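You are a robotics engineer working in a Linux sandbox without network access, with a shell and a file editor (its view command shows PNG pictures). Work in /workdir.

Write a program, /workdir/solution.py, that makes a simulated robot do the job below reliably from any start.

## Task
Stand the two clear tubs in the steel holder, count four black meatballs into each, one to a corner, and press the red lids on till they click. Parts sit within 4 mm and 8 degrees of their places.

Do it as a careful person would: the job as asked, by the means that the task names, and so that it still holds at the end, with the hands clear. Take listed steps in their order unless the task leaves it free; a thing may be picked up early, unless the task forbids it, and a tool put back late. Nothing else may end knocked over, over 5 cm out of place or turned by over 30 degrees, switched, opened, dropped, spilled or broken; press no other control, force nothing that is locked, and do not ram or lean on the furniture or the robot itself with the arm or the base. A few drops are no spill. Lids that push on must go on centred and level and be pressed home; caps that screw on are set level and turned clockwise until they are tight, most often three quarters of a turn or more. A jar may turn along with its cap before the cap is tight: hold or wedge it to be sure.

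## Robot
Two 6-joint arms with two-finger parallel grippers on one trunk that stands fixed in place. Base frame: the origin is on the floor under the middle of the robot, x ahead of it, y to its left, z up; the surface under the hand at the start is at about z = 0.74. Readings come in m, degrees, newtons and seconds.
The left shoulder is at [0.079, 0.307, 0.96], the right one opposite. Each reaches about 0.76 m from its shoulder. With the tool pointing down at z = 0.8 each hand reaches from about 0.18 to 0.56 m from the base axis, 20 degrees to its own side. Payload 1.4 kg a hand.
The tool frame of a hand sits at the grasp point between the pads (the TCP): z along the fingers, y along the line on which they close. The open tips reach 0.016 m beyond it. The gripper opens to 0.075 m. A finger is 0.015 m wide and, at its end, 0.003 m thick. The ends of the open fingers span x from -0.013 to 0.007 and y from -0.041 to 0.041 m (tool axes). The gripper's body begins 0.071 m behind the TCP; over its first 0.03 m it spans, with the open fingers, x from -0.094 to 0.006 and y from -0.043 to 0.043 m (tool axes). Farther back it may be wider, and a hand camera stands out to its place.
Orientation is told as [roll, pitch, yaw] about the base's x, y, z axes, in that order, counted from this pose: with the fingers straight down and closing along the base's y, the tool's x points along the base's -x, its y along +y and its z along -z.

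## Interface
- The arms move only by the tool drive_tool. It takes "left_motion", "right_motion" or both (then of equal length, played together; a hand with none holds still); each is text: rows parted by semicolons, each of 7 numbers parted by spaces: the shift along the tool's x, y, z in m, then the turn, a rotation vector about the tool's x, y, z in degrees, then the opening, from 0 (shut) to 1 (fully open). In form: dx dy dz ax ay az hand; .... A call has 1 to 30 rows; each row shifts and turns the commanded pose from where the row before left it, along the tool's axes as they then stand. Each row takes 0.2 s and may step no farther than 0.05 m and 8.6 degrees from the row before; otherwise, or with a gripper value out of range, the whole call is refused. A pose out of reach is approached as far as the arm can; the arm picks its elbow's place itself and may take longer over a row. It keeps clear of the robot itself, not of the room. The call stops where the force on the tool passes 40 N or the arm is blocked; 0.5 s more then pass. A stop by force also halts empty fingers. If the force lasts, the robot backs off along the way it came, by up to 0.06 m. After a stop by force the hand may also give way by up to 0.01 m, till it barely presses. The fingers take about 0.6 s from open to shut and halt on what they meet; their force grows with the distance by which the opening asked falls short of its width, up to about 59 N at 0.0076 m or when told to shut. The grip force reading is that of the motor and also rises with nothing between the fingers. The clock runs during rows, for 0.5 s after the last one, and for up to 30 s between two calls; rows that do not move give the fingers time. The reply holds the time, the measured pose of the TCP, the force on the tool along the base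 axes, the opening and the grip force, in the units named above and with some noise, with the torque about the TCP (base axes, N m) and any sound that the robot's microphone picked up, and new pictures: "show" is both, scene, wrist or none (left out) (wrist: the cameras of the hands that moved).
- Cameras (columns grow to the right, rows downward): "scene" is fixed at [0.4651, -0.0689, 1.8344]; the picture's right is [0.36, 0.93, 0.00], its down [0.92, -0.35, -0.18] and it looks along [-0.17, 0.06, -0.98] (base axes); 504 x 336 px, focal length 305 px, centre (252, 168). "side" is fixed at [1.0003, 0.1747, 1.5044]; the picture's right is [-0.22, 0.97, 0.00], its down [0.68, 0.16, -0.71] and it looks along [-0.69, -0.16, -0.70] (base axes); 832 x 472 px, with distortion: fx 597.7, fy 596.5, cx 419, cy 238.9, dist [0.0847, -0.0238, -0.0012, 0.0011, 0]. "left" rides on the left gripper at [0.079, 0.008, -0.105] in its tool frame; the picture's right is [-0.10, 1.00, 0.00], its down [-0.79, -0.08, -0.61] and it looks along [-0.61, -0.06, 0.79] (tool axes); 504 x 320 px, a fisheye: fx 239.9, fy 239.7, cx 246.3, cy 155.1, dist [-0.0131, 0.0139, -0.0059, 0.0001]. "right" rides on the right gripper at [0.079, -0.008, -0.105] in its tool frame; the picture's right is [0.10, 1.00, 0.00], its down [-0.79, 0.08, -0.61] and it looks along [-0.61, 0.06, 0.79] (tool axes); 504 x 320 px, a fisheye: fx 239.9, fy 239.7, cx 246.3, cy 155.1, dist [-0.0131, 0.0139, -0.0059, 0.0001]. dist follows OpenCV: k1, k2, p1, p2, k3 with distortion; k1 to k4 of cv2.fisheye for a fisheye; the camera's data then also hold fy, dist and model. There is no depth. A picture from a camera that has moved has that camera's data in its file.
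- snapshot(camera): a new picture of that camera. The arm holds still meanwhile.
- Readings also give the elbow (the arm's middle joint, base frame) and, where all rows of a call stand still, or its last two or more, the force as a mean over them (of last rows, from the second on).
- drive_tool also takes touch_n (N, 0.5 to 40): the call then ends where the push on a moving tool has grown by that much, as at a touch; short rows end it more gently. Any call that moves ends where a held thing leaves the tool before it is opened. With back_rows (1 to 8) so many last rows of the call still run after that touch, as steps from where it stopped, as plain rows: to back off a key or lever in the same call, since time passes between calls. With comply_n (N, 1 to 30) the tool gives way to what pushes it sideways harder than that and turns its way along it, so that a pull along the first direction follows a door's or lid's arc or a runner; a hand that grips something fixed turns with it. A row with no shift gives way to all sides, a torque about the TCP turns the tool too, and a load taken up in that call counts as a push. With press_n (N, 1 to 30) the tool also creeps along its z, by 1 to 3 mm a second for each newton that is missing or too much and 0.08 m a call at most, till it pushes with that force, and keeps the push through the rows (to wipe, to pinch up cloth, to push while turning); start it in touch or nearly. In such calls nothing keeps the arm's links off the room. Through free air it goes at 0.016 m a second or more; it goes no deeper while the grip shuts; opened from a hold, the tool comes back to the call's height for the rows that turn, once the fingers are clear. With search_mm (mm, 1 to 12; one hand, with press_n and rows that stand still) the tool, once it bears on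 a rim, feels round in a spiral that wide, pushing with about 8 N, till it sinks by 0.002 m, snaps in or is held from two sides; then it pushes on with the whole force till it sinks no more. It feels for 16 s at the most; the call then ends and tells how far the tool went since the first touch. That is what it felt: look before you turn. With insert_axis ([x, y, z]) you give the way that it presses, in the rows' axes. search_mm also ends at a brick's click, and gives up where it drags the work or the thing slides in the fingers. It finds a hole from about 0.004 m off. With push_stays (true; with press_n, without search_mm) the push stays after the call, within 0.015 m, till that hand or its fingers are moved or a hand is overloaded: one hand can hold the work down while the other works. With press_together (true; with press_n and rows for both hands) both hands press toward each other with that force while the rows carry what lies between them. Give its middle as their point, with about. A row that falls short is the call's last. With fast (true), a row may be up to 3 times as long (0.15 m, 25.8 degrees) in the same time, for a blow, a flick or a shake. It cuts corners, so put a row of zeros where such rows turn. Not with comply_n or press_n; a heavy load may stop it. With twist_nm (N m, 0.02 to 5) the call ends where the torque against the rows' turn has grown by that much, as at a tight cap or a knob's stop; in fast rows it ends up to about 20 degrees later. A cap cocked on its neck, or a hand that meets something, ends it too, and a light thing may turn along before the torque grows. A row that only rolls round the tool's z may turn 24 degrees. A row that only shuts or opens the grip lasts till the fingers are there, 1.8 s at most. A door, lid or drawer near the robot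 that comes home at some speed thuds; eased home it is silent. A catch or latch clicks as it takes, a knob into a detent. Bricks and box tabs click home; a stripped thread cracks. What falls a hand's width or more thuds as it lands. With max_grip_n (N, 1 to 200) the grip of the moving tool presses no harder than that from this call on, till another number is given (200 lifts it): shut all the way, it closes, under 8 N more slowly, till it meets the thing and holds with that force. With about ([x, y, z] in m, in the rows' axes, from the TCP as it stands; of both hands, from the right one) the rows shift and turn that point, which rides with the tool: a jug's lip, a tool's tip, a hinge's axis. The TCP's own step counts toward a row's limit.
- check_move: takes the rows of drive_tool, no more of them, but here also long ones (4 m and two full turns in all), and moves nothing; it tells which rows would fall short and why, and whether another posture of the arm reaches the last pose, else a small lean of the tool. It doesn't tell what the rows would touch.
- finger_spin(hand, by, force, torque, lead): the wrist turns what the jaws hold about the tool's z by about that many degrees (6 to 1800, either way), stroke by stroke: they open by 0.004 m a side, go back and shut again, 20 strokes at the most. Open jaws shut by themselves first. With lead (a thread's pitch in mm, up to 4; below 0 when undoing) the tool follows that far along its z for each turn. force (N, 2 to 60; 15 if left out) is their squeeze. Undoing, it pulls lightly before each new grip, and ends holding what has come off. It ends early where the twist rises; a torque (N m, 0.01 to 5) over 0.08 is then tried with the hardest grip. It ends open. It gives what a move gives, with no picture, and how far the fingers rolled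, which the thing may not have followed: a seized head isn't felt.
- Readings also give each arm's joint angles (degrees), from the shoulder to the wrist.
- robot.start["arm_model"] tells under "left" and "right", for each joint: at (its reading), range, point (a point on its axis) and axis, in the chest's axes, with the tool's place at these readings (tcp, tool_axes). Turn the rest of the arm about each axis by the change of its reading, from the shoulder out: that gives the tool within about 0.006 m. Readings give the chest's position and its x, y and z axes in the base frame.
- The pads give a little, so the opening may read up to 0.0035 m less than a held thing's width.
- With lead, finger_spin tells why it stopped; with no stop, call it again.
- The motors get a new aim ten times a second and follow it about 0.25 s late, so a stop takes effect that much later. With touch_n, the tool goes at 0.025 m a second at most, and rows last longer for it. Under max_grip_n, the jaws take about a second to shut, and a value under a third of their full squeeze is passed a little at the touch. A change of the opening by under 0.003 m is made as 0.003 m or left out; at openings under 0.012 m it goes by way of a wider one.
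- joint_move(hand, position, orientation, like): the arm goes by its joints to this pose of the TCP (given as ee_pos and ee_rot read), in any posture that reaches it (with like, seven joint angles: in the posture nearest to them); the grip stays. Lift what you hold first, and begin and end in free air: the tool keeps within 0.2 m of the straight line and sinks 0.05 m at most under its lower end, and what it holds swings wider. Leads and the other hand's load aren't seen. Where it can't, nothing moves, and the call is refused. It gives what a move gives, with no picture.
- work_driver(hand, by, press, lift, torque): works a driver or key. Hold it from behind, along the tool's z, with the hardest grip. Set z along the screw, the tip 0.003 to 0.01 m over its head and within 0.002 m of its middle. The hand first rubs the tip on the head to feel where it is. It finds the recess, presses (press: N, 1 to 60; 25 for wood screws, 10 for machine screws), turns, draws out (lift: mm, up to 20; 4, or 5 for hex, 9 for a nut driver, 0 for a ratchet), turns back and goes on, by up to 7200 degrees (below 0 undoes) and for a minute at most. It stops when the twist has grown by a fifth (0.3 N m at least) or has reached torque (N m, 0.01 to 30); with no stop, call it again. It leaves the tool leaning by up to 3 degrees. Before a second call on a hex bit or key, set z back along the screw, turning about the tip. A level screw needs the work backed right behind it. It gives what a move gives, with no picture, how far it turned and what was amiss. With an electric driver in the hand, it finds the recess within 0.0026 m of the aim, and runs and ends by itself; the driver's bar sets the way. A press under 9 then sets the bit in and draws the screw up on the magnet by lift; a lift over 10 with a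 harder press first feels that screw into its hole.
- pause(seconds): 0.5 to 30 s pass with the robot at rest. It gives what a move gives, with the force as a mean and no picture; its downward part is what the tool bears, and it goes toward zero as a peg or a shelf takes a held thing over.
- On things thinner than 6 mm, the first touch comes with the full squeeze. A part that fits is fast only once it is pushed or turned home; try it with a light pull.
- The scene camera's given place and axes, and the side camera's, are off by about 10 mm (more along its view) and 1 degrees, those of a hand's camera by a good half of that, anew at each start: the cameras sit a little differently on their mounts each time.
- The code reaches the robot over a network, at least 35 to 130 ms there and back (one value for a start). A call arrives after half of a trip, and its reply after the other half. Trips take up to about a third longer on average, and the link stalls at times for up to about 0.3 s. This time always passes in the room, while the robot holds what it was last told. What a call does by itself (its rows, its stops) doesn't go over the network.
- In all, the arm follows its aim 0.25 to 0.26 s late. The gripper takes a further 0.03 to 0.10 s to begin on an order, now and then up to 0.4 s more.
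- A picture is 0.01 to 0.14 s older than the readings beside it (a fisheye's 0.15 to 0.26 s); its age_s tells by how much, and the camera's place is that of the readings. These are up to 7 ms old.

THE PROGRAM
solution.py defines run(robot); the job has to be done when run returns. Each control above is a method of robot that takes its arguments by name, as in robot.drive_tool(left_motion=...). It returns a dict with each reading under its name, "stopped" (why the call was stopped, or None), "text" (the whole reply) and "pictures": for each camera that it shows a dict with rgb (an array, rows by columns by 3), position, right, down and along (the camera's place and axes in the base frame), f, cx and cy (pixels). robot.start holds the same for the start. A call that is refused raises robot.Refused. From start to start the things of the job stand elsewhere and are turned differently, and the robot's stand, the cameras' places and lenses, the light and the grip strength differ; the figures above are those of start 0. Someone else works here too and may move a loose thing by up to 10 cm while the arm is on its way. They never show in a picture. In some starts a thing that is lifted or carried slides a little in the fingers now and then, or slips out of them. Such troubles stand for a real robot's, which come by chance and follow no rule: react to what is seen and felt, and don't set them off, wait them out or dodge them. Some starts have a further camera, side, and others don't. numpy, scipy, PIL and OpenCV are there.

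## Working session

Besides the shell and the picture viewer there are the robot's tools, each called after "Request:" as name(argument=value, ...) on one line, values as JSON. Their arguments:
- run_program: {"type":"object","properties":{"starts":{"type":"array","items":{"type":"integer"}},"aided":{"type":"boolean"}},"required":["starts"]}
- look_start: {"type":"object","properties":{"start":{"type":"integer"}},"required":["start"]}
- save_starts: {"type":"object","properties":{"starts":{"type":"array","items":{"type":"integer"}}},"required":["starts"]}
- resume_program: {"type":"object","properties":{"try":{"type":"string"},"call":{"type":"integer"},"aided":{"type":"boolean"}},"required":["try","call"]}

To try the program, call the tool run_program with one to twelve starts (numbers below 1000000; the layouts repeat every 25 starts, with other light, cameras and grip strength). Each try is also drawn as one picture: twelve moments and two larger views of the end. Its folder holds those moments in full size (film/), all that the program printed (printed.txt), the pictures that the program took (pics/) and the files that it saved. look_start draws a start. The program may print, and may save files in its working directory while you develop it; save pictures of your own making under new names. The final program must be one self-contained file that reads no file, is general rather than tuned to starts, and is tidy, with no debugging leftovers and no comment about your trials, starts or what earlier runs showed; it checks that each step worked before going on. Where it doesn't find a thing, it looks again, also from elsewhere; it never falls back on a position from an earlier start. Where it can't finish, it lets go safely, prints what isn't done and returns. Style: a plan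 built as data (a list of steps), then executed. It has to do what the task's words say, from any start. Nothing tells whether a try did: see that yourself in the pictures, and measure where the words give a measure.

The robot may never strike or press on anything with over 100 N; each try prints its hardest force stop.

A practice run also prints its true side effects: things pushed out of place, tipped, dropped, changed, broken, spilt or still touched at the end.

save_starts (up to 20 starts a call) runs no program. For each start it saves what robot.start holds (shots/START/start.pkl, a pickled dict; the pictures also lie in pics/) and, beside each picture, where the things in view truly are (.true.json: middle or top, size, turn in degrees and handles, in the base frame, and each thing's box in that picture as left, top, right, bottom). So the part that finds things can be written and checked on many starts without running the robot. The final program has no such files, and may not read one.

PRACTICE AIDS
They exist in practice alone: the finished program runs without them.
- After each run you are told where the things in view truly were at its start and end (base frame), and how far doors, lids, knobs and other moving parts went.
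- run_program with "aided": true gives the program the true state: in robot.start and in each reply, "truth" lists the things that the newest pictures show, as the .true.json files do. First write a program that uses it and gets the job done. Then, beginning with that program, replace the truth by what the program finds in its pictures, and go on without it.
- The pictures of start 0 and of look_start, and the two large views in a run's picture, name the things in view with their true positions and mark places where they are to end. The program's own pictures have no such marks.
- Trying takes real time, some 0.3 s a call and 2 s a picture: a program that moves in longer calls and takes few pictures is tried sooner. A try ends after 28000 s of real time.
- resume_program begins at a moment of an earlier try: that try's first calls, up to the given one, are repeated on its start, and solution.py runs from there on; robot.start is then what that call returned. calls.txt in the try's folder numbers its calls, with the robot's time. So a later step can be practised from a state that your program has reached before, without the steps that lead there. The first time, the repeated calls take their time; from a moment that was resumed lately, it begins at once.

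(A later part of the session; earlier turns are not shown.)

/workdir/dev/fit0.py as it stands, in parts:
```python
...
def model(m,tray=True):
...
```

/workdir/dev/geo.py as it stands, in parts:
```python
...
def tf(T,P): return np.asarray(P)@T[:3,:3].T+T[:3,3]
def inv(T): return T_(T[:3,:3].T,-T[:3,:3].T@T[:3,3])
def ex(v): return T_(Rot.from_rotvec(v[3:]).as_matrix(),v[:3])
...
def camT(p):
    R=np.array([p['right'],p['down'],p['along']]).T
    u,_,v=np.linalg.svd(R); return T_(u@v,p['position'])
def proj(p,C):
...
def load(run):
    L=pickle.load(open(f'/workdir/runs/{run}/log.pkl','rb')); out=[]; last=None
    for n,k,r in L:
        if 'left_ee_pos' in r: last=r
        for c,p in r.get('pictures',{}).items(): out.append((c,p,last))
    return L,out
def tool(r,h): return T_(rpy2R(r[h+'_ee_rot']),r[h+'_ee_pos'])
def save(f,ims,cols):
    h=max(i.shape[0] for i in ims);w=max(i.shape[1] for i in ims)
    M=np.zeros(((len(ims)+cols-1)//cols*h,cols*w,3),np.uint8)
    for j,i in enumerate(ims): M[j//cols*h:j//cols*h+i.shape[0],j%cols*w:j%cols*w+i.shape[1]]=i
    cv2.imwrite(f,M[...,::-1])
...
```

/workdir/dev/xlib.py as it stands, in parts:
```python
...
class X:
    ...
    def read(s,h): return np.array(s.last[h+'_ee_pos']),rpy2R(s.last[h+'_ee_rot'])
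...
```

View /tmp/a.png

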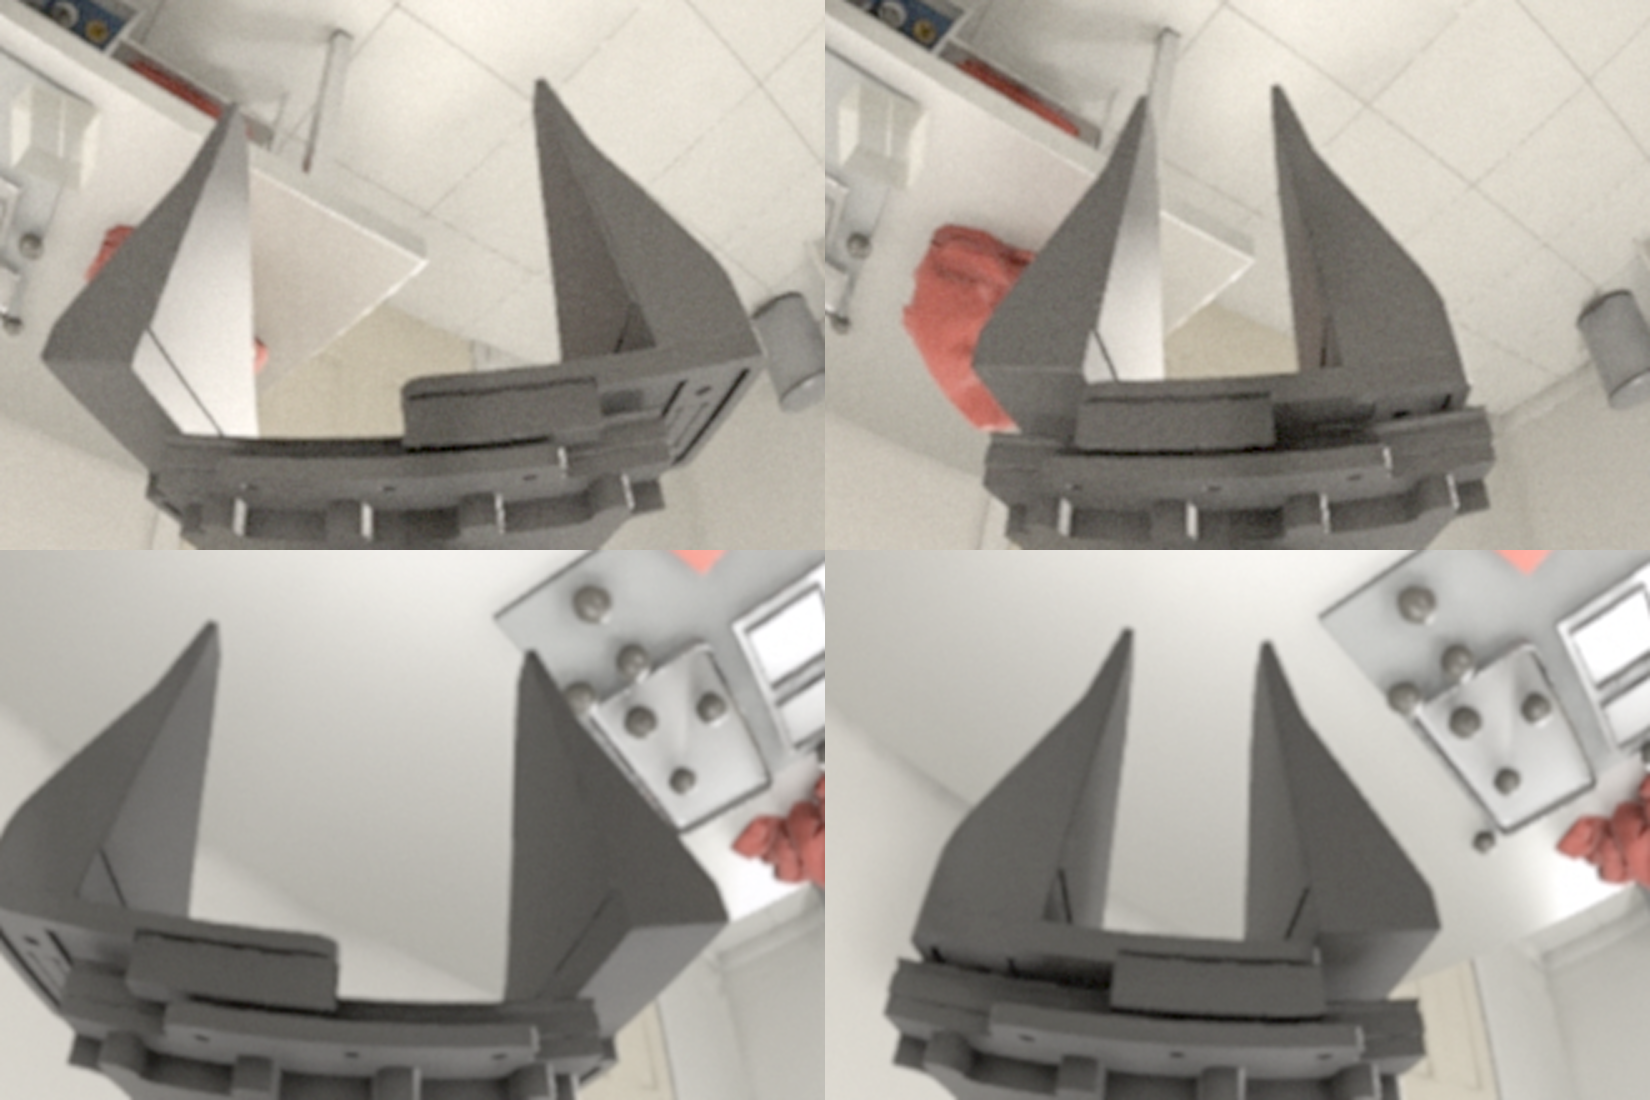

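```bash
mkdir -p /workdir/src; cd /workdir; cat > src/10_geometry.py <<'E'
import itertools
from collections import namedtuple

import cv2
import numpy as np
from scipy import ndimage
from scipy.spatial.transform import Rotation

DEG = np.pi / 180
UP = np.array([0.0, 0.0, 1.0])
TOOL_DOWN = np.diag([-1.0, 1.0, -1.0])


# ---------------------------------------------------------------- rigid motions

def pose(rot=None, at=(0, 0, 0)):
    out = np.eye(4)
    if rot is not None:
        out[:3, :3] = rot
    out[:3, 3] = at
    return out


def turn(vector):
    return cv2.Rodrigues(np.asarray(vector, float))[0]


def turn_of(rot):
    return Rotation.from_matrix(rot).as_rotvec()


def flat(x, y, z, yaw=0.0):
    return pose(turn([0, 0, yaw]), (x, y, z))


def inverse(t):
    return pose(t[:3, :3].T, -t[:3, :3].T @ t[:3, 3])


def apply(t, points):
    return np.asarray(points, float) @ t[:3, :3].T + t[:3, 3]


def nudge(six):
    """The small motion [shift, rotation vector] as a pose."""
    return pose(turn(six[3:]), six[:3])


def six_of(t):
    return np.r_[t[:3, 3], turn_of(t[:3, :3])]


def carry_over(t):
    """Maps a small motion given in the axes of frame t to the same motion in the outer frame."""
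    rot = t[:3, :3]
    return np.block([[rot, np.cross(t[:3, 3], rot.T).T], [np.zeros((3, 3)), rot]])


def spread(shift, rise, tilt, yaw):
    """Covariance of a small motion; metres and degrees."""
    return np.diag(np.square([shift, shift, rise, tilt * DEG, tilt * DEG, yaw * DEG]))


def yaw_of(t):
    return np.arctan2(t[1, 0], t[0, 0])


def tilt_of(t):
    return np.arccos(np.clip(t[2, 2], -1, 1))


def wrap(angle, period=2 * np.pi):
    return (angle + period / 2) % period - period / 2


def unit(v):
    return v / (np.linalg.norm(v, axis=-1, keepdims=True) + 1e-12)


def proper(axes):
    """The rotation whose columns are nearest to the three given axes."""
    u, _, vt = np.linalg.svd(np.array(axes, float).T)
    return u @ vt


def square(cx, cy, half_x, half_y, z):
    return np.array([[cx + sx * half_x, cy + sy * half_y, z] for sx, sy in ((1, -1), (1, 1), (-1, 1), (-1, -1))])


E
cat > src/30_view.py <<'E'
# ---------------------------------------------------------------- pictures

class View:
    """One picture: its lens, the image channels that the fits use, and where the camera is believed to be."""

    def __init__(self, picture):
        self.focal = np.array([picture["f"], picture.get("fy", picture["f"])], float)
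        self.centre = np.array([picture["cx"], picture["cy"]], float) - 0.5
        self.dist = np.array(picture.get("dist", np.zeros(5)), float)
        self.fisheye = picture.get("model") == "fisheye"
        self.told = pose(proper([picture["right"], picture["down"], picture["along"]]), picture["position"])
        self.pose = self.told
        self.doubt = spread(0.012, 0.02, 1.3, 1.3)
        self.rgb = np.asarray(picture["rgb"], np.float32)
        logs = np.log(self.rgb + 16)
        self.light = np.log(self.rgb.mean(2) + 16)
        self.red = logs[..., 0] - (logs[..., 1] + logs[..., 2]) / 2
        self.tint = (logs[..., 0] + logs[..., 1]) / 2 - logs[..., 2]
        height, width = self.light.shape
        self.grid = np.stack(np.meshgrid(np.arange(width), np.arange(height)), -1).astype(float)
        self.lens = np.ones((height, width), np.float32)
        if self.fisheye:
            rim = cv2.blur(self.rgb.max(2), (3, 3)) < 9
            rim &= np.linalg.norm(self.grid - self.centre, axis=-1) > 0.9 * self.focal[0]
            self.lens[ndimage.binary_dilation(rim, iterations=5)] = 0
        self.free = self.lens

    @property
    def eye(self):
        return self.pose[:3, 3]

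    def pixels(self, points):
        """Pixels of points given in the camera's frame."""
        xy, z, k = points[..., :2], points[..., 2:], self.dist
        if self.fisheye:
            radius = np.linalg.norm(xy, axis=-1, keepdims=True) + 1e-12
            angle = np.arctan2(radius, z)
            a2 = np.minimum(angle, 1.4) ** 2
            plane = xy / radius * angle * (1 + a2 * (k[0] + a2 * (k[1] + a2 * (k[2] + a2 * k[3]))))
        else:
            plane = xy / np.maximum(z, 1e-3)
            r2 = np.minimum((plane ** 2).sum(-1, keepdims=True), 1.5)
            slant = plane @ k[[3, 2]]
            plane = plane * (1 + r2 * (k[0] + r2 * (k[1] + r2 * k[4])) + 2 * slant[..., None]) + r2 * k[[3, 2]]
        return plane * self.focal + self.centre

    def project(self, points):
        return self.pixels(apply(inverse(self.pose), points))

    def rays(self, pixels):
        """Unit rays through pixels, in the camera's frame."""
        def undistorted(uv):
            plane = (uv - self.centre) / self.focal
            if not self.fisheye:
                return unit(np.concatenate([plane, np.ones_like(plane[..., :1])], -1))
            angle = np.linalg.norm(plane, axis=-1, keepdims=True)
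            return np.concatenate([unit(plane) * np.sin(angle), np.cos(angle)], -1)

        guess = pixels = np.asarray(pixels, float)
        for _ in range(4):
            guess = guess + pixels - self.pixels(undistorted(guess))
        return undistorted(guess)

    def on_plane(self, pixels, z):
        rays = self.rays(pixels) @ self.pose[:3, :3].T
        return self.eye + rays * (z - self.eye[2]) / np.minimum(rays[..., 2:], -1e-3)

    @staticmethod
    def sample(image, pixels):
        rows = np.asarray(pixels, np.float32).reshape(-1, 2)
        padded = np.zeros((-(-len(rows) // 256) * 256, 2), np.float32)
        padded[:len(rows)] = np.clip(rows, -9, 9999)
        got = cv2.remap(image, padded.reshape(-1, 256, 2), None, cv2.INTER_LINEAR)
        return got.reshape(len(padded), -1)[:len(rows)].reshape(np.shape(pixels)[:-1] + image.shape[2:])

    def sees(self, points):
        return self.sample(self.free, self.project(points)) > 0.99


# ---------------------------------------------------------------- fitting edge models to a picture

# An edge runs from a to b. Its cue names how it shows; inside is a point on the side where the cue is high.
Edge = namedtuple("Edge", "a b cue inside weight", defaults=(None, 1.0))
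Fit = namedtuple("Fit", "pose doubt info pull support count score")

# cue: image channel, profile, sign (0: either way round), the contrast that counts as half sure
CUES = {"step": ("light", "slope", 0, 0.10), "red": ("red", "slope", 1, 0.15), "dark": ("light", "slope", -1, 0.15),
        "tint": ("tint", "slope", 1, 0.02), "dim": ("light", "slope", 0, 0.04), "line": ("light", "ridge", 1, 0.03)}
PROFILE_STEP = 0.5


def ring(corners, cue, inside=None, weight=1.0):
    return [Edge(a, b, cue, inside, weight) for a, b in zip(corners, np.roll(corners, -1, 0))]


def box_outline(low, high, eye, cue, weight=1.0):
    """The edges that make the silhouette of a box seen from eye."""
    ends, middle, edges = np.array([low, high], float), (np.array(low) + high) / 2, []
    facing = np.array([eye < ends[0], eye > ends[1]])
    for axis, i, j in itertools.product(range(3), (0, 1), (0, 1)):
        u, v = (axis + 1) % 3, (axis + 2) % 3
        if facing[i, u] != facing[j, v]:
            line = ends.copy()
            line[:, u], line[:, v] = ends[i, u], ends[j, v]
            edges.append(Edge(line[0], line[1], cue, middle, weight))
    return edges


def hidden(points, eye, boxes):
    """Which points lie behind any of the boxes (frame, low, high), seen from eye."""
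    out = np.zeros(points.shape[:-1], bool)
    for frame, low, high in boxes:
        back = inverse(frame)
        start = apply(back, points)
        way = apply(back, eye) - start + 1e-12
        near, far = (np.add(low, 2e-4) - start) / way, (np.subtract(high, 2e-4) - start) / way
        leave = np.maximum(near, far).min(-1)
        out |= (np.minimum(near, far).max(-1) < leave) & (leave > 0)
    return out


def cut_up(view, edges, seen, boxes, mask):
    """Cuts edges into pieces of some 14 pixels; returns the clear pieces' points and the edge of each."""
    pieces, owners = [], []
    for index, edge in enumerate(edges):
        line = view.pixels(apply(seen, np.linspace(edge.a, edge.b, 3)))
        length = min(np.linalg.norm(np.diff(line, axis=0), axis=1).sum(), 420)
        if length > 7:
            count = max(1, round(length / 14))
            along = np.linspace(2 / length, 1 - 2 / length, 7 * count).reshape(count, 7, 1)
            pieces.append(edge.a + along * (np.array(edge.b) - edge.a))
            owners += [index] * count
    if not pieces:
        return np.zeros((0, 7, 3)), np.zeros(0, int)
    pieces = np.concatenate(pieces)
    clear = view.sample(mask, view.pixels(apply(seen, pieces))) > 0.99
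    clear &= ~hidden(pieces, inverse(seen)[:3, 3], boxes)
    keep = clear.all(1)
    return pieces[keep], np.array(owners)[keep]


def edge_peaks(view, edges, pieces, owners, seen, doubt, mask):
    """For each piece: how a small motion shifts it across itself, and where and how strongly its cue shows nearby."""
    uv = view.pixels(apply(seen, pieces))
    middle = pieces[:, 3]
    normal = unit(uv[:, -1] - uv[:, 0]) @ np.array([[0, 1.0], [-1, 0]])
    inside = np.array([p if edges[o].inside is None else edges[o].inside for p, o in zip(middle, owners)])
    towards = view.pixels(apply(seen, middle + 0.05 * (inside - middle))) - uv[:, 3]
    normal *= np.where((towards * normal).sum(1) < 0, -1, 1)[:, None]
    motions = np.concatenate([np.broadcast_to(np.eye(3), (len(middle), 3, 3)), np.cross(np.eye(3), middle[:, None])], 1)
    moved = view.pixels(apply(seen, middle[:, None] + 1e-5 * motions)) - uv[:, 3:4]
    slope = (moved * normal[:, None]).sum(-1) / 1e-5
    reach = np.clip(3 * np.sqrt(np.einsum("ni,ij,nj->n", slope, doubt, slope)), 0, 28) + 2.5
    offsets = np.arange(-np.ceil(reach.max()) - 3, np.ceil(reach.max()) + 3.1, PROFILE_STEP)
    spots = uv[:, :, None] + offsets[:, None] * normal[:, None, None]
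    usable = ndimage.minimum_filter1d(view.sample(mask, spots).min(1), 7, axis=1) > 0.5
    usable &= np.abs(offsets) <= reach[:, None]
    response = np.zeros(usable.shape)
    cues = np.array([edges[o].cue for o in owners])
    for cue in set(cues):
        channel, profile, sign, half = CUES[cue]
        across = view.sample(getattr(view, channel), spots[cues == cue]).mean(1)
        if profile == "slope":
            found = 6.5 * ndimage.gaussian_filter1d(across, 1.5 if channel == "light" else 2.0, axis=1, order=1)
        else:
            found = ndimage.gaussian_filter1d(across, 1.2, axis=1) - ndimage.gaussian_filter1d(across, 5.0, axis=1)
        response[cues == cue] = (found * sign if sign else np.abs(found)) / half
    left, mid, right = response[:, :-2], response[:, 1:-1], response[:, 2:]
    height = np.where((mid > left) & (mid >= right) & usable[:, 1:-1], np.maximum(mid, 0), 0)
    where = offsets[1:-1] + PROFILE_STEP * (left - right) / np.minimum(2 * (left - 2 * mid + right), -1e-9)
    best = np.argsort(-height, axis=1)[:, :5]
    height, where = np.take_along_axis(height, best, 1), np.take_along_axis(where, best, 1)
    strength = height ** 2 / (1 + height ** 2) * (0.4 + 0.6 * height / (height[:, :1] + 1e-9))
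    return slope, np.where(height > 0, where, 0), strength


def best_motion(slope, where, strength, weight, doubt, home, tries):
    """The likeliest small motion, by annealed soft matching from many starting points drawn from the prior."""
    prior = np.linalg.inv(doubt)
    motion = home + np.random.default_rng(0).standard_normal((tries, 6)) @ np.linalg.cholesky(doubt).T
    motion[0] = 0
    outer = (slope[:, :, None] * slope[:, None]).reshape(-1, 36)
    for blur in (4.0, 3.0, 2.2, 1.6, 1.2, 0.9, 0.7, 0.7, 0.7)[0 if tries > 1 else 4:]:
        match = 12 * strength * np.exp(-0.5 * ((where - (motion @ slope.T)[..., None]) / blur) ** 2)
        total = match.sum(-1)
        share = match / (1 + total[..., None]) * weight[:, None] / blur ** 2
        info, pull = (share.sum(-1) @ outer).reshape(-1, 6, 6), (share * where).sum(-1) @ slope
        score = np.log1p(total) @ weight - 0.5 * np.einsum("si,ij,sj->s", motion - home, prior, motion - home)
        motion = np.linalg.solve(info + prior, (pull + prior @ home)[..., None])[..., 0]
    best = score.argmax()
    support = np.average(total[best] / (1 + total[best]), weights=weight)
    return motion[best], info[best], pull[best], support, score[best]


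def fit_edges(view, model, seen, doubt, boxes=(), mask=None, tries=60):
    """Fits a rigid model to a picture.

    model(eye) lists its edges, seen is its guessed pose in the camera's frame and doubt the covariance of that
    guess, in the model's axes. The result's info and pull are what the picture alone says of a motion from the guess.
    """
    mask = view.free if mask is None else mask
    now, window, fit = seen, doubt, Fit(seen, doubt, np.zeros((6, 6)), np.zeros(6), 0.0, 0, 0.0)
    for starts in (tries, tries // 4 + 1, 1):
        edges = model(inverse(now)[:3, 3])
        pieces, owners = cut_up(view, edges, now, boxes, mask)
        if len(pieces) < 3:
            break
        weight = np.array([edges[o].weight for o in owners])
        peaks = edge_peaks(view, edges, pieces, owners, now, window, mask)
        gone = six_of(inverse(seen) @ now)
        motion, info, pull, support, score = best_motion(*peaks, weight, doubt, -gone, starts)
        now = now @ nudge(motion)
        after = np.linalg.inv(np.linalg.inv(doubt) + info)
        window = after * 4 + window / 8
        fit = Fit(now, after, info, pull + info @ gone, support, len(pieces), score)
    return fit


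E
cat > /tmp/t.py <<'E'
import sys; sys.path.insert(0,'/workdir/dev')
from geo import *
from scipy.optimize import least_squares
L,P=load('004_start7')
obs=[('left',.075,1,0,0,dict(A=(541,80),B=(534,110),C=(561,362),D=(588,152),E=(725,273),G=(761,355),H=(654,346))),
('left',.075,-1,0,0,dict(A=(232,103),B=(245,135),C=(258,435),D=(183,180),E=(52,328),G=(42,358),H=(132,365))),
('left',.03,1,825,0,dict(A=(1276,87),B=(1274,115),D=(1314,152),E=(1443,300),G=(1467,383),H=(1342,366))),
('left',.03,-1,825,0,dict(A=(1143,97),B=(1156,130),D=(1107,168),E=(983,335),G=(972,367),H=(1082,372))),
('right',.075,-1,0,550,dict(A=(212,622),B=(220,655),D=(155,688),E=(15,815),H=(77,895))),
('right',.075,1,0,550,dict(A=(530,650),B=(518,683),C=(505,1000),D=(575,722),E=(715,885),G=(728,920),H=(630,928))),
('right',.03,-1,825,550,dict(A=(1128,629),B=(1132,660),D=(1087,695),E=(945,838),G=(915,925),H=(1043,920))),
('right',.03,1,825,550,dict(A=(1266,642),B=(1257,672),D=(1302,710),E=(1432,890),G=(1440,925),H=(1314,930)))]
pic={h:[x for x in P if x[0]==h][1] for h in('left','right')}
mt={h:inv(tool(pic[h][2],h))@camT(pic[h][1]) for h in pic}
print({h:mt[h][:3,3]*1e3 for h in mt})
N='ABCDEGH'
def res(v):
    X=dict(zip(N,v[:21].reshape(7,3))); o=[]
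    for h,w,s,ox,oy,d in obs:
        M=mt[h]@ex(v[21:27] if h=='left' else v[27:])
        for n,uv in d.items():
            p=X[n].copy(); p[1]=s*(p[1]+w/2)
            o.append(proj(pic[h][1],tf(inv(M),p))-((np.array(uv)-[ox,oy])/2.5+[90,100]))
    o.append(v[21:]/np.tile([.005,.005,.008,.01,.01,.01],2)*.7)
    o.append([(X['A'][1]-.0015)*3e3,X['B'][1]*3e3,X['C'][1]*3e3,(X['A'][2]-.016)*2e3])
    return np.concatenate(o)
s=least_squares(res,np.r_[np.tile([0,0,-.01],7),np.zeros(12)])
print(dict(zip(N,(s.x[:21].reshape(7,3)*1e3).round(1).tolist())), s.x[21:].reshape(2,6)*[1e3,1e3,1e3,57,57,57], s.fun.std())
E
python3 /tmp/t.py
```

```text
{'left': array([  79.23,    7.42, -104.71]), 'right': array([  78.59,   -7.69, -102.7 ])}
{'A': [0.9, 1.4, 16.0], 'B': [-8.1, 0.1, 15.4], 'C': [-53.9, 0.2, -42.5], 'D': [1.4, 6.7, -11.3], 'E': [0.5, 24.3, -50.9], 'G': [-1.3, 25.4, -61.9], 'H': [-0.3, 5.4, -60.1]} [[ 1.13 -1.94 -3.15 -0.78  0.27 -0.19]
 [ 4.52  3.26  0.19  0.77  0.01 -0.16]] 2.8411754905369704
```

```bash
cd /workdir; cat > dev/core.py <<'E'
import glob as _g, pickle, sys
for _f in sorted(_g.glob('/workdir/src/[0-9]*.py')): exec(compile(open(_f).read(),_f,'exec'))
import geo, data
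from geo import save, load
np.set_printoptions(precision=2,suppress=True,linewidth=200)
U=np.array([1e3,1e3,1e3,57.3,57.3,57.3])
def tool_of(r,h): return geo.tool(r,h)
def overlay(view,edges,seen,s=2,im=None,col=(0,255,0),gamma=1):
    if im is None: im=cv2.resize((255*(view.rgb/255)**gamma).astype(np.uint8),None,fx=s,fy=s,interpolation=cv2.INTER_CUBIC)
    for e in edges:
        uv=view.pixels(apply(seen,np.linspace(e.a,e.b,max(3,int(np.linalg.norm(np.subtract(e.a,e.b))/.006)))))
        for u in np.clip(uv,-50,2000): cv2.circle(im,(int(((u[0]+.5)*s-.5)*16),int(((u[1]+.5)*s-.5)*16)),12,col,-1,cv2.LINE_AA,4)
    return im
def bundle(items,make,par,psig,iters=5,tries=20):
    """items: dict(view,seen,doubt,boxes,mask,...); make(par,item,eye)->edges"""
    par0=par.copy()
    for it in range(iters):
        H=np.diag(1/psig**2); g=(par0-par)/psig**2; sup=[]; rs=[]
        for I in items:
            v=I['view']; m=I.get('mask',v.free); bx=I['boxes'](par) if 'boxes' in I else ()
            f=fit_edges(v,lambda eye:make(par,I,eye),I['seen'],I['doubt'],bx,m,tries); I['fit']=f
            if f.count<6 or f.support<I.get('min',.3): continue
            sup.append(f.support)
            eye=inverse(f.pose)[:3,3]; E=make(par,I,eye); pc,ow=cut_up(v,E,f.pose,bx,m)
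            J,wh,st=edge_peaks(v,E,pc,ow,f.pose,np.eye(6)*1e-12,m)
            bl=1.5 if it<iters-2 else .8
            mt=12*st*np.exp(-.5*(wh/bl)**2); sh=mt/(1+mt.sum(1,keepdims=True)); w=sh.sum(1)/.5*np.array([E[o].weight for o in ow]); r=(sh*wh).sum(1)/(sh.sum(1)+1e-9); rs.append(r[w>.8])
            fr=np.array([np.linalg.norm(p[3]-E[o].a)/np.linalg.norm(np.subtract(E[o].b,E[o].a)) for p,o in zip(pc,ow)])
            K=np.zeros((len(ow),len(par)))
            for k in range(len(par)):
                q=par.copy();q[k]+=1e-5; E2=make(q,I,eye)
                if len(E2)!=len(E): continue
                d=np.array([E2[o].a+t*np.subtract(E2[o].b,E2[o].a) for o,t in zip(ow,fr)])-pc[:,3]
                K[:,k]=(J[:,:3]*d).sum(1)/1e-5
            Pi=np.linalg.inv(I['doubt']); A=J.T@(J*w[:,None])+Pi; B=J.T@(K*w[:,None]); a=J.T@(w*r)-Pi@six_of(inverse(I['seen'])@f.pose)
            H+=K.T@(K*w[:,None])-B.T@np.linalg.solve(A,B); g+=K.T@(w*r)-B.T@np.linalg.solve(A,a)
        par=par+np.linalg.solve(H,g)
        print(it,len(sup),'support %.2f'%np.mean(sup),'rms %.2f'%np.concatenate(rs).std())
    return par,np.sqrt(np.diag(np.linalg.inv(H)))
E
cat > dev/fit_fingers.py <<'E'
from core import *
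# per finger: A,B,C,D,E,G ; rack R1,R2
f=[[1,3,16],[-8.1,0,15.4],[-53.9,0,-42.5],[1.4,6.7,-11.3],[.5,24.3,-50.9],[-1.3,25.4,-61.9]]
par=np.r_[np.ravel(f),np.ravel(f),[-1,-33,-61],[-1,0,-61]]/1e3
sig=np.full(len(par),.003)
for o in(0,18): sig[o+2]=sig[o+5]=sig[o+4]=sig[o+7]=.0001; sig[o+8]=.0001
par[5]=par[23]=.016
def make(par,I,eye):
    m=1 if I['h']=='left' else -1; E=[]
    for k,s in((0,m),(1,-m)):
        V=par[18*k:18*k+18].reshape(6,3).copy()
        if k==0: V=np.vstack([V,par[36:].reshape(2,3)])
        V[:,1]=s*(V[:,1]+I['w']/2); ins=np.array([-.01,s*(I['w']/2+.008),-.04])
        E+=[Edge(V[a],V[b],'dark',ins) for a,b in((1,2),(0,3),(3,4),(4,5))]
        if k==0 and I['w']>.06: E.append(Edge(V[6],V[7]+(V[6]-V[7])*.35,'dark',V[6]+[0,0,-.01]))
    return E
items=[]
def add(p,r,h):
    v=View(p); mount=inverse(tool_of(r,h))@v.told
    D=np.diag(np.square([.004,.004,.006,.01,.01,.01])); C=carry_over(mount)
    items.append(dict(view=v,h=h,w=r[h+'_gripper_width'],seen=inverse(mount),doubt=C@D@C.T,mount=mount))
for i in range(25):
    s=data.start(i)
    for h in('left','right'): add(s['pictures'][h],s,h)
for run in('004_start1','004_start7','004_start16'):
    L,P=load(run)
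    for h in('left','right'):
        for c,p,r in [x for x in P if x[0]==h][1:4]: add(p,r,h)
par,sd=bundle(items,make,par,sig,7)
print((par*1e3).reshape(-1,3).round(1).tolist()); 
e=np.array([six_of(inverse(I['mount'])@inverse(I['fit'].pose))*U for I in items])
print(e[:50].mean(0),e[:50].std(0)); print(np.c_[e,[I['fit'].support for I in items]][50:]); print(np.array([I['fit'].support for I in items[:50]]))
save('/tmp/a.png',[overlay(I['view'],make(par,I,None),I['fit'].pose,2,gamma=.6)[180:600,150:850] for I in [items[k] for k in(2,5,56,58,59,61)]],2)
E
cd dev; time python3 fit_fingers.py
```

```text
0 68 support 0.81 rms 0.71
1 68 support 0.86 rms 0.31
2 68 support 0.87 rms 0.29
3 68 support 0.87 rms 0.35
4 68 support 0.87 rms 0.33
5 68 support 0.86 rms 0.31
6 68 support 0.87 rms 0.29
[[5.3, 0.9, 16.0], [-9.7, -0.1, 16.0], [-48.1, 0.3, -42.5], [6.2, 5.8, -13.8], [7.0, 20.5, -50.4], [6.3, 21.2, -62.4], [5.1, 0.8, 16.0], [-9.1, -0.0, 16.0], [-51.8, 0.2, -42.5], [5.5, 5.8, -13.0], [6.5, 21.8, -54.1], [5.5, 23.0, -64.6], [5.9, -33.0, -63.4], [6.2, -0.0, -63.4]]
[ 0.72  0.94  3.51 -0.12  0.04  0.02] [3.48 3.71 6.71 0.33 0.22 0.27]
[[-2.29  0.91 -7.44  0.18 -0.05  0.21  0.89]
 [-1.94  0.99 -4.68  0.17 -0.2   0.16  0.85]
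 [-1.76  1.18 -1.89  0.19 -0.23  0.32  0.79]
 [ 4.3   2.84 -2.65 -0.39 -0.08 -0.13  0.9 ]
 [ 4.4   3.26 -1.32 -0.23 -0.12 -0.09  0.89]
 [ 3.94  3.53  1.26 -0.1   0.03 -0.17  0.82]
 [ 0.94 -2.09 -4.53  0.02  0.26  0.15  0.77]
 [ 0.94 -1.52 -3.36  0.05  0.32  0.32  0.75]
 [ 1.2  -1.03 -0.91  0.19  0.21  0.55  0.73]
 [ 5.04 -0.37 -1.01  0.03 -0.15 -0.32  0.91]
 [ 5.07 -0.07  0.5   0.23 -0.18 -0.28  0.88]
 [ 4.3   0.46  3.63  0.48  0.07 -0.3   0.81]
 [ 0.84 -0.43  9.83 -0.24 -0.05 -0.15  0.81]
 [ 0.95  0.01 11.31 -0.03 -0.1   0.    0.85]
 [ 0.72  0.53 14.04  0.25 -0.08  0.01  0.78]
 [ 3.31  3.51  5.92 -0.8   0.19  0.24  0.91]
 [ 3.45  4.    6.91 -0.61  0.1   0.2   0.89]
 [ 3.17  4.24  9.48 -0.4   0.22  0.14  0.83]]
[0.88 0.86 0.88 0.89 0.84 0.88 0.88 0.92 0.86 0.91 0.88 0.86 0.88 0.82 0.77 0.9  0.87 0.91 0.84 0.87 0.89 0.87 0.9  0.88 0.87 0.84 0.91 0.92 0.87 0.91 0.89 0.86 0.91 0.9  0.92 0.87 0.88 0.91 0.86
 0.9  0.88 0.89 0.91 0.86 0.91 0.91 0.89 0.89 0.89 0.86]
real	0m19.205s
user	0m14.568s
sys	0m4.762s
```

View /tmp/a.png

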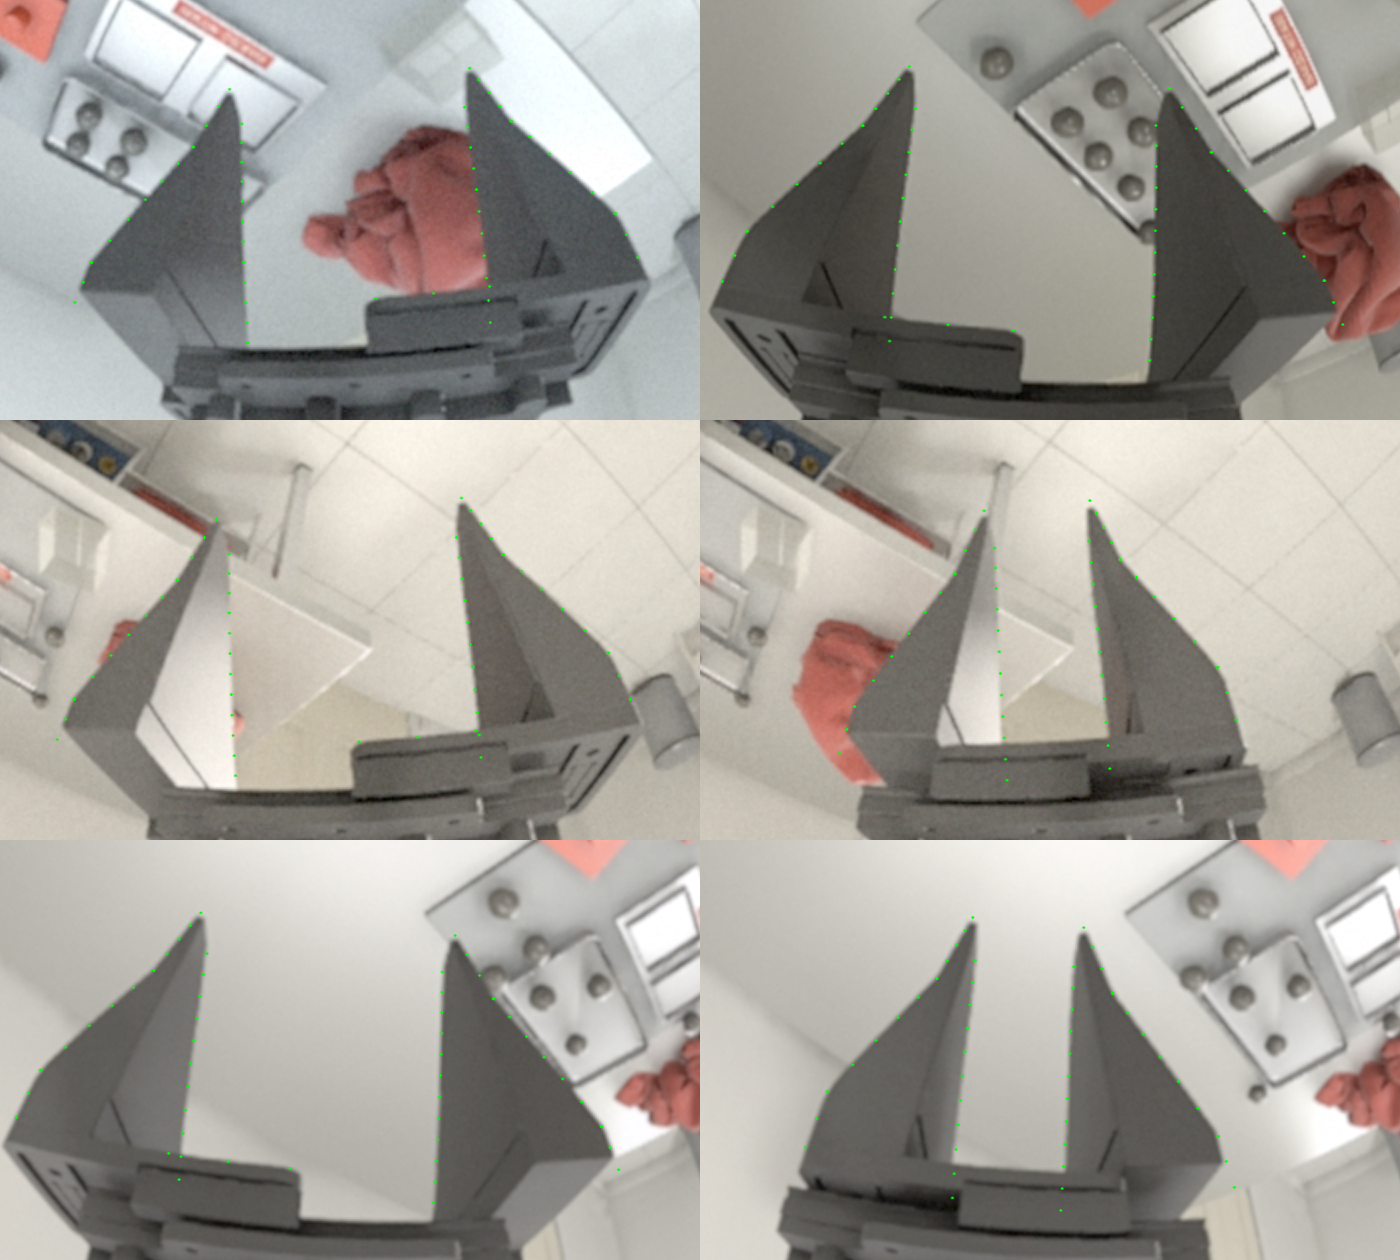

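```bash
cd /workdir; python3 - <<'E'
import re
p='src/30_view.py'; s=open(p).read()
s=s.replace("""        self.light = np.log(self.rgb.mean(2) + 16)
        self.red = logs[..., 0] - (logs[..., 1] + logs[..., 2]) / 2
""","""        self.light = self.rgb.mean(2)
        self.red = self.rgb[..., 0] - self.rgb[..., 1:].mean(2)
""")
s=s.replace("""        response[cues == cue] = (found * sign if sign else np.abs(found)) / half
""","""        if channel != "tint":
            found /= ndimage.uniform_filter1d(view.sample(view.light, spots[cues == cue, 3]), 15, axis=1) + 25
        response[cues == cue] = (found * sign if sign else np.abs(found)) / half
""")
open(p,'w').write(s)
p='dev/core.py'; s=open(p).read()
s=s.replace("sup=[]; rs=[]","sup=[]; rs=[]; G={}")
s=s.replace("""            Pi=np.linalg.inv(I['doubt']); A=J.T@(J*w[:,None])+Pi; B=J.T@(K*w[:,None]); a=J.T@(w*r)-Pi@six_of(inverse(I['seen'])@f.pose)
            H+=K.T@(K*w[:,None])-B.T@np.linalg.solve(A,B); g+=K.T@(w*r)-B.T@np.linalg.solve(A,a)
""","""            r=r+J@six_of(inverse(I['seen'])@f.pose)
            Z=G.setdefault(I.get('group',id(I)),[np.linalg.inv(I['doubt']),0,0])
            Z[0]=Z[0]+J.T@(J*w[:,None]); Z[1]=Z[1]+J.T@(K*w[:,None]); Z[2]=Z[2]+J.T@(w*r)
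            H+=K.T@(K*w[:,None]); g+=K.T@(w*r)
        for A,B,a in G.values(): H-=B.T@np.linalg.solve(A,B); g-=B.T@np.linalg.solve(A,a)
""")
open(p,'w').write(s)
p='dev/fit_fingers.py'; s=open(p).read()
s=s.replace("sig[o+2]=sig[o+5]=sig[o+4]=sig[o+7]=.0001; sig[o+8]=.0001","sig[o+2]=sig[o+5]=sig[o+8]=.0001")
s=s.replace("[1:4]: add(p,r,h)","[1:4]: add(p,r,h); items[-1].update(group=run+h); items[-1].update({k:[I for I in items if I.get('group')==run+h][0][k] for k in('seen','mount','doubt')})")
s=s.replace("[[1,3,16],[-8.1,0,15.4],[-53.9,0,-42.5],[1.4,6.7,-11.3],[.5,24.3,-50.9],[-1.3,25.4,-61.9]]","[[5,1,16],[-9.5,0,16],[-50,0,-42.5],[6,5.8,-13.3],[6,21,-52],[6,22,-62]]").replace("[-1,-33,-61],[-1,0,-61]","[6,-33,-63],[6,0,-63]")
s=s.replace("V=par[18*k:18*k+18]","V=par[:18]").replace("((1,2),(0,3),(3,4),(4,5))]","((1,2),(0,3),(3,4))]\n        if k==0: E[0]=Edge(V[1],V[1]+.7*(V[2]-V[1]),'dark',ins)")
s=s.replace("[.004,.004,.006,.01,.01,.01]","[.0036,.0036,.007,.007,.007,.007]")
open(p,'w').write(s)
E
cd dev; python3 fit_fingers.py | head -29
```

```text
0 68 support 0.87 rms 0.38
1 68 support 0.88 rms 0.24
2 68 support 0.88 rms 0.25
3 68 support 0.88 rms 0.25
4 68 support 0.88 rms 0.25
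5 68 support 0.88 rms 0.23
6 68 support 0.88 rms 0.23
[[6.0, 2.3, 16.0], [-5.6, -0.0, 16.0], [-56.2, 2.3, -42.5], [6.1, 7.3, -12.0], [6.0, 23.6, -50.9], [6.0, 22.0, -62.0], [5.0, 1.0, 16.0], [-9.5, -0.0, 16.0], [-50.0, -0.0, -42.5], [6.0, 5.8, -13.3], [6.0, 21.0, -52.0], [6.0, 22.0, -62.0], [7.6, -33.0, -64.6], [8.3, -0.0, -64.8]]
[0.83 0.17 0.68 0.   0.   0.01] [3.57 3.78 6.86 0.2  0.15 0.26]
[[ -2.54   0.12 -10.48   0.26  -0.05   0.22   0.91]
 [ -2.64  -0.45  -9.44   0.14  -0.03   0.09   0.89]
 [ -1.99  -0.48  -9.21   0.12  -0.21   0.22   0.86]
 [  4.37   2.36  -5.42  -0.11   0.02  -0.21   0.92]
 [  4.48   2.42  -5.38  -0.1   -0.01  -0.19   0.92]
 [  4.41   2.43  -5.89  -0.12   0.01  -0.2    0.89]
 [  1.15  -2.93  -7.58   0.12   0.13   0.15   0.74]
 [  0.94  -2.95  -7.88   0.07   0.19   0.21   0.74]
 [  0.74  -2.8   -8.16   0.09   0.25   0.18   0.73]
 [  5.23  -0.96  -3.86   0.24  -0.1   -0.37   0.89]
 [  5.39  -1.17  -3.4    0.21  -0.14  -0.3    0.92]
 [  5.37  -1.16  -3.08   0.21  -0.14  -0.27   0.89]
 [  0.7   -1.02   7.13  -0.02  -0.06  -0.13   0.8 ]
 [  0.55  -1.03   7.35  -0.01  -0.01  -0.1    0.87]
 [  0.15  -0.99   7.19  -0.02   0.14  -0.14   0.86]
 [  3.58   3.28   3.37  -0.39   0.19   0.14   0.92]
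 [  3.57   3.46   3.1   -0.35   0.19   0.13   0.92]
 [  3.57   3.56   3.02  -0.31   0.2    0.13   0.89]]
[0.89 0.92 0.91 0.92 0.86 0.89 0.87 0.92 0.87 0.89 0.88 0.89 0.89 0.84 0.73 0.89 0.89 0.91 0.84 0.9  0.9  0.89 0.92 0.9  0.88 0.89 0.91 0.92 0.87 0.91 0.89 0.92 0.91 0.92 0.92 0.88 0.9  0.92 0.86
 0.89 0.87 0.92 0.92 0.86 0.91 0.91 0.91 0.9  0.88 0.87]
```

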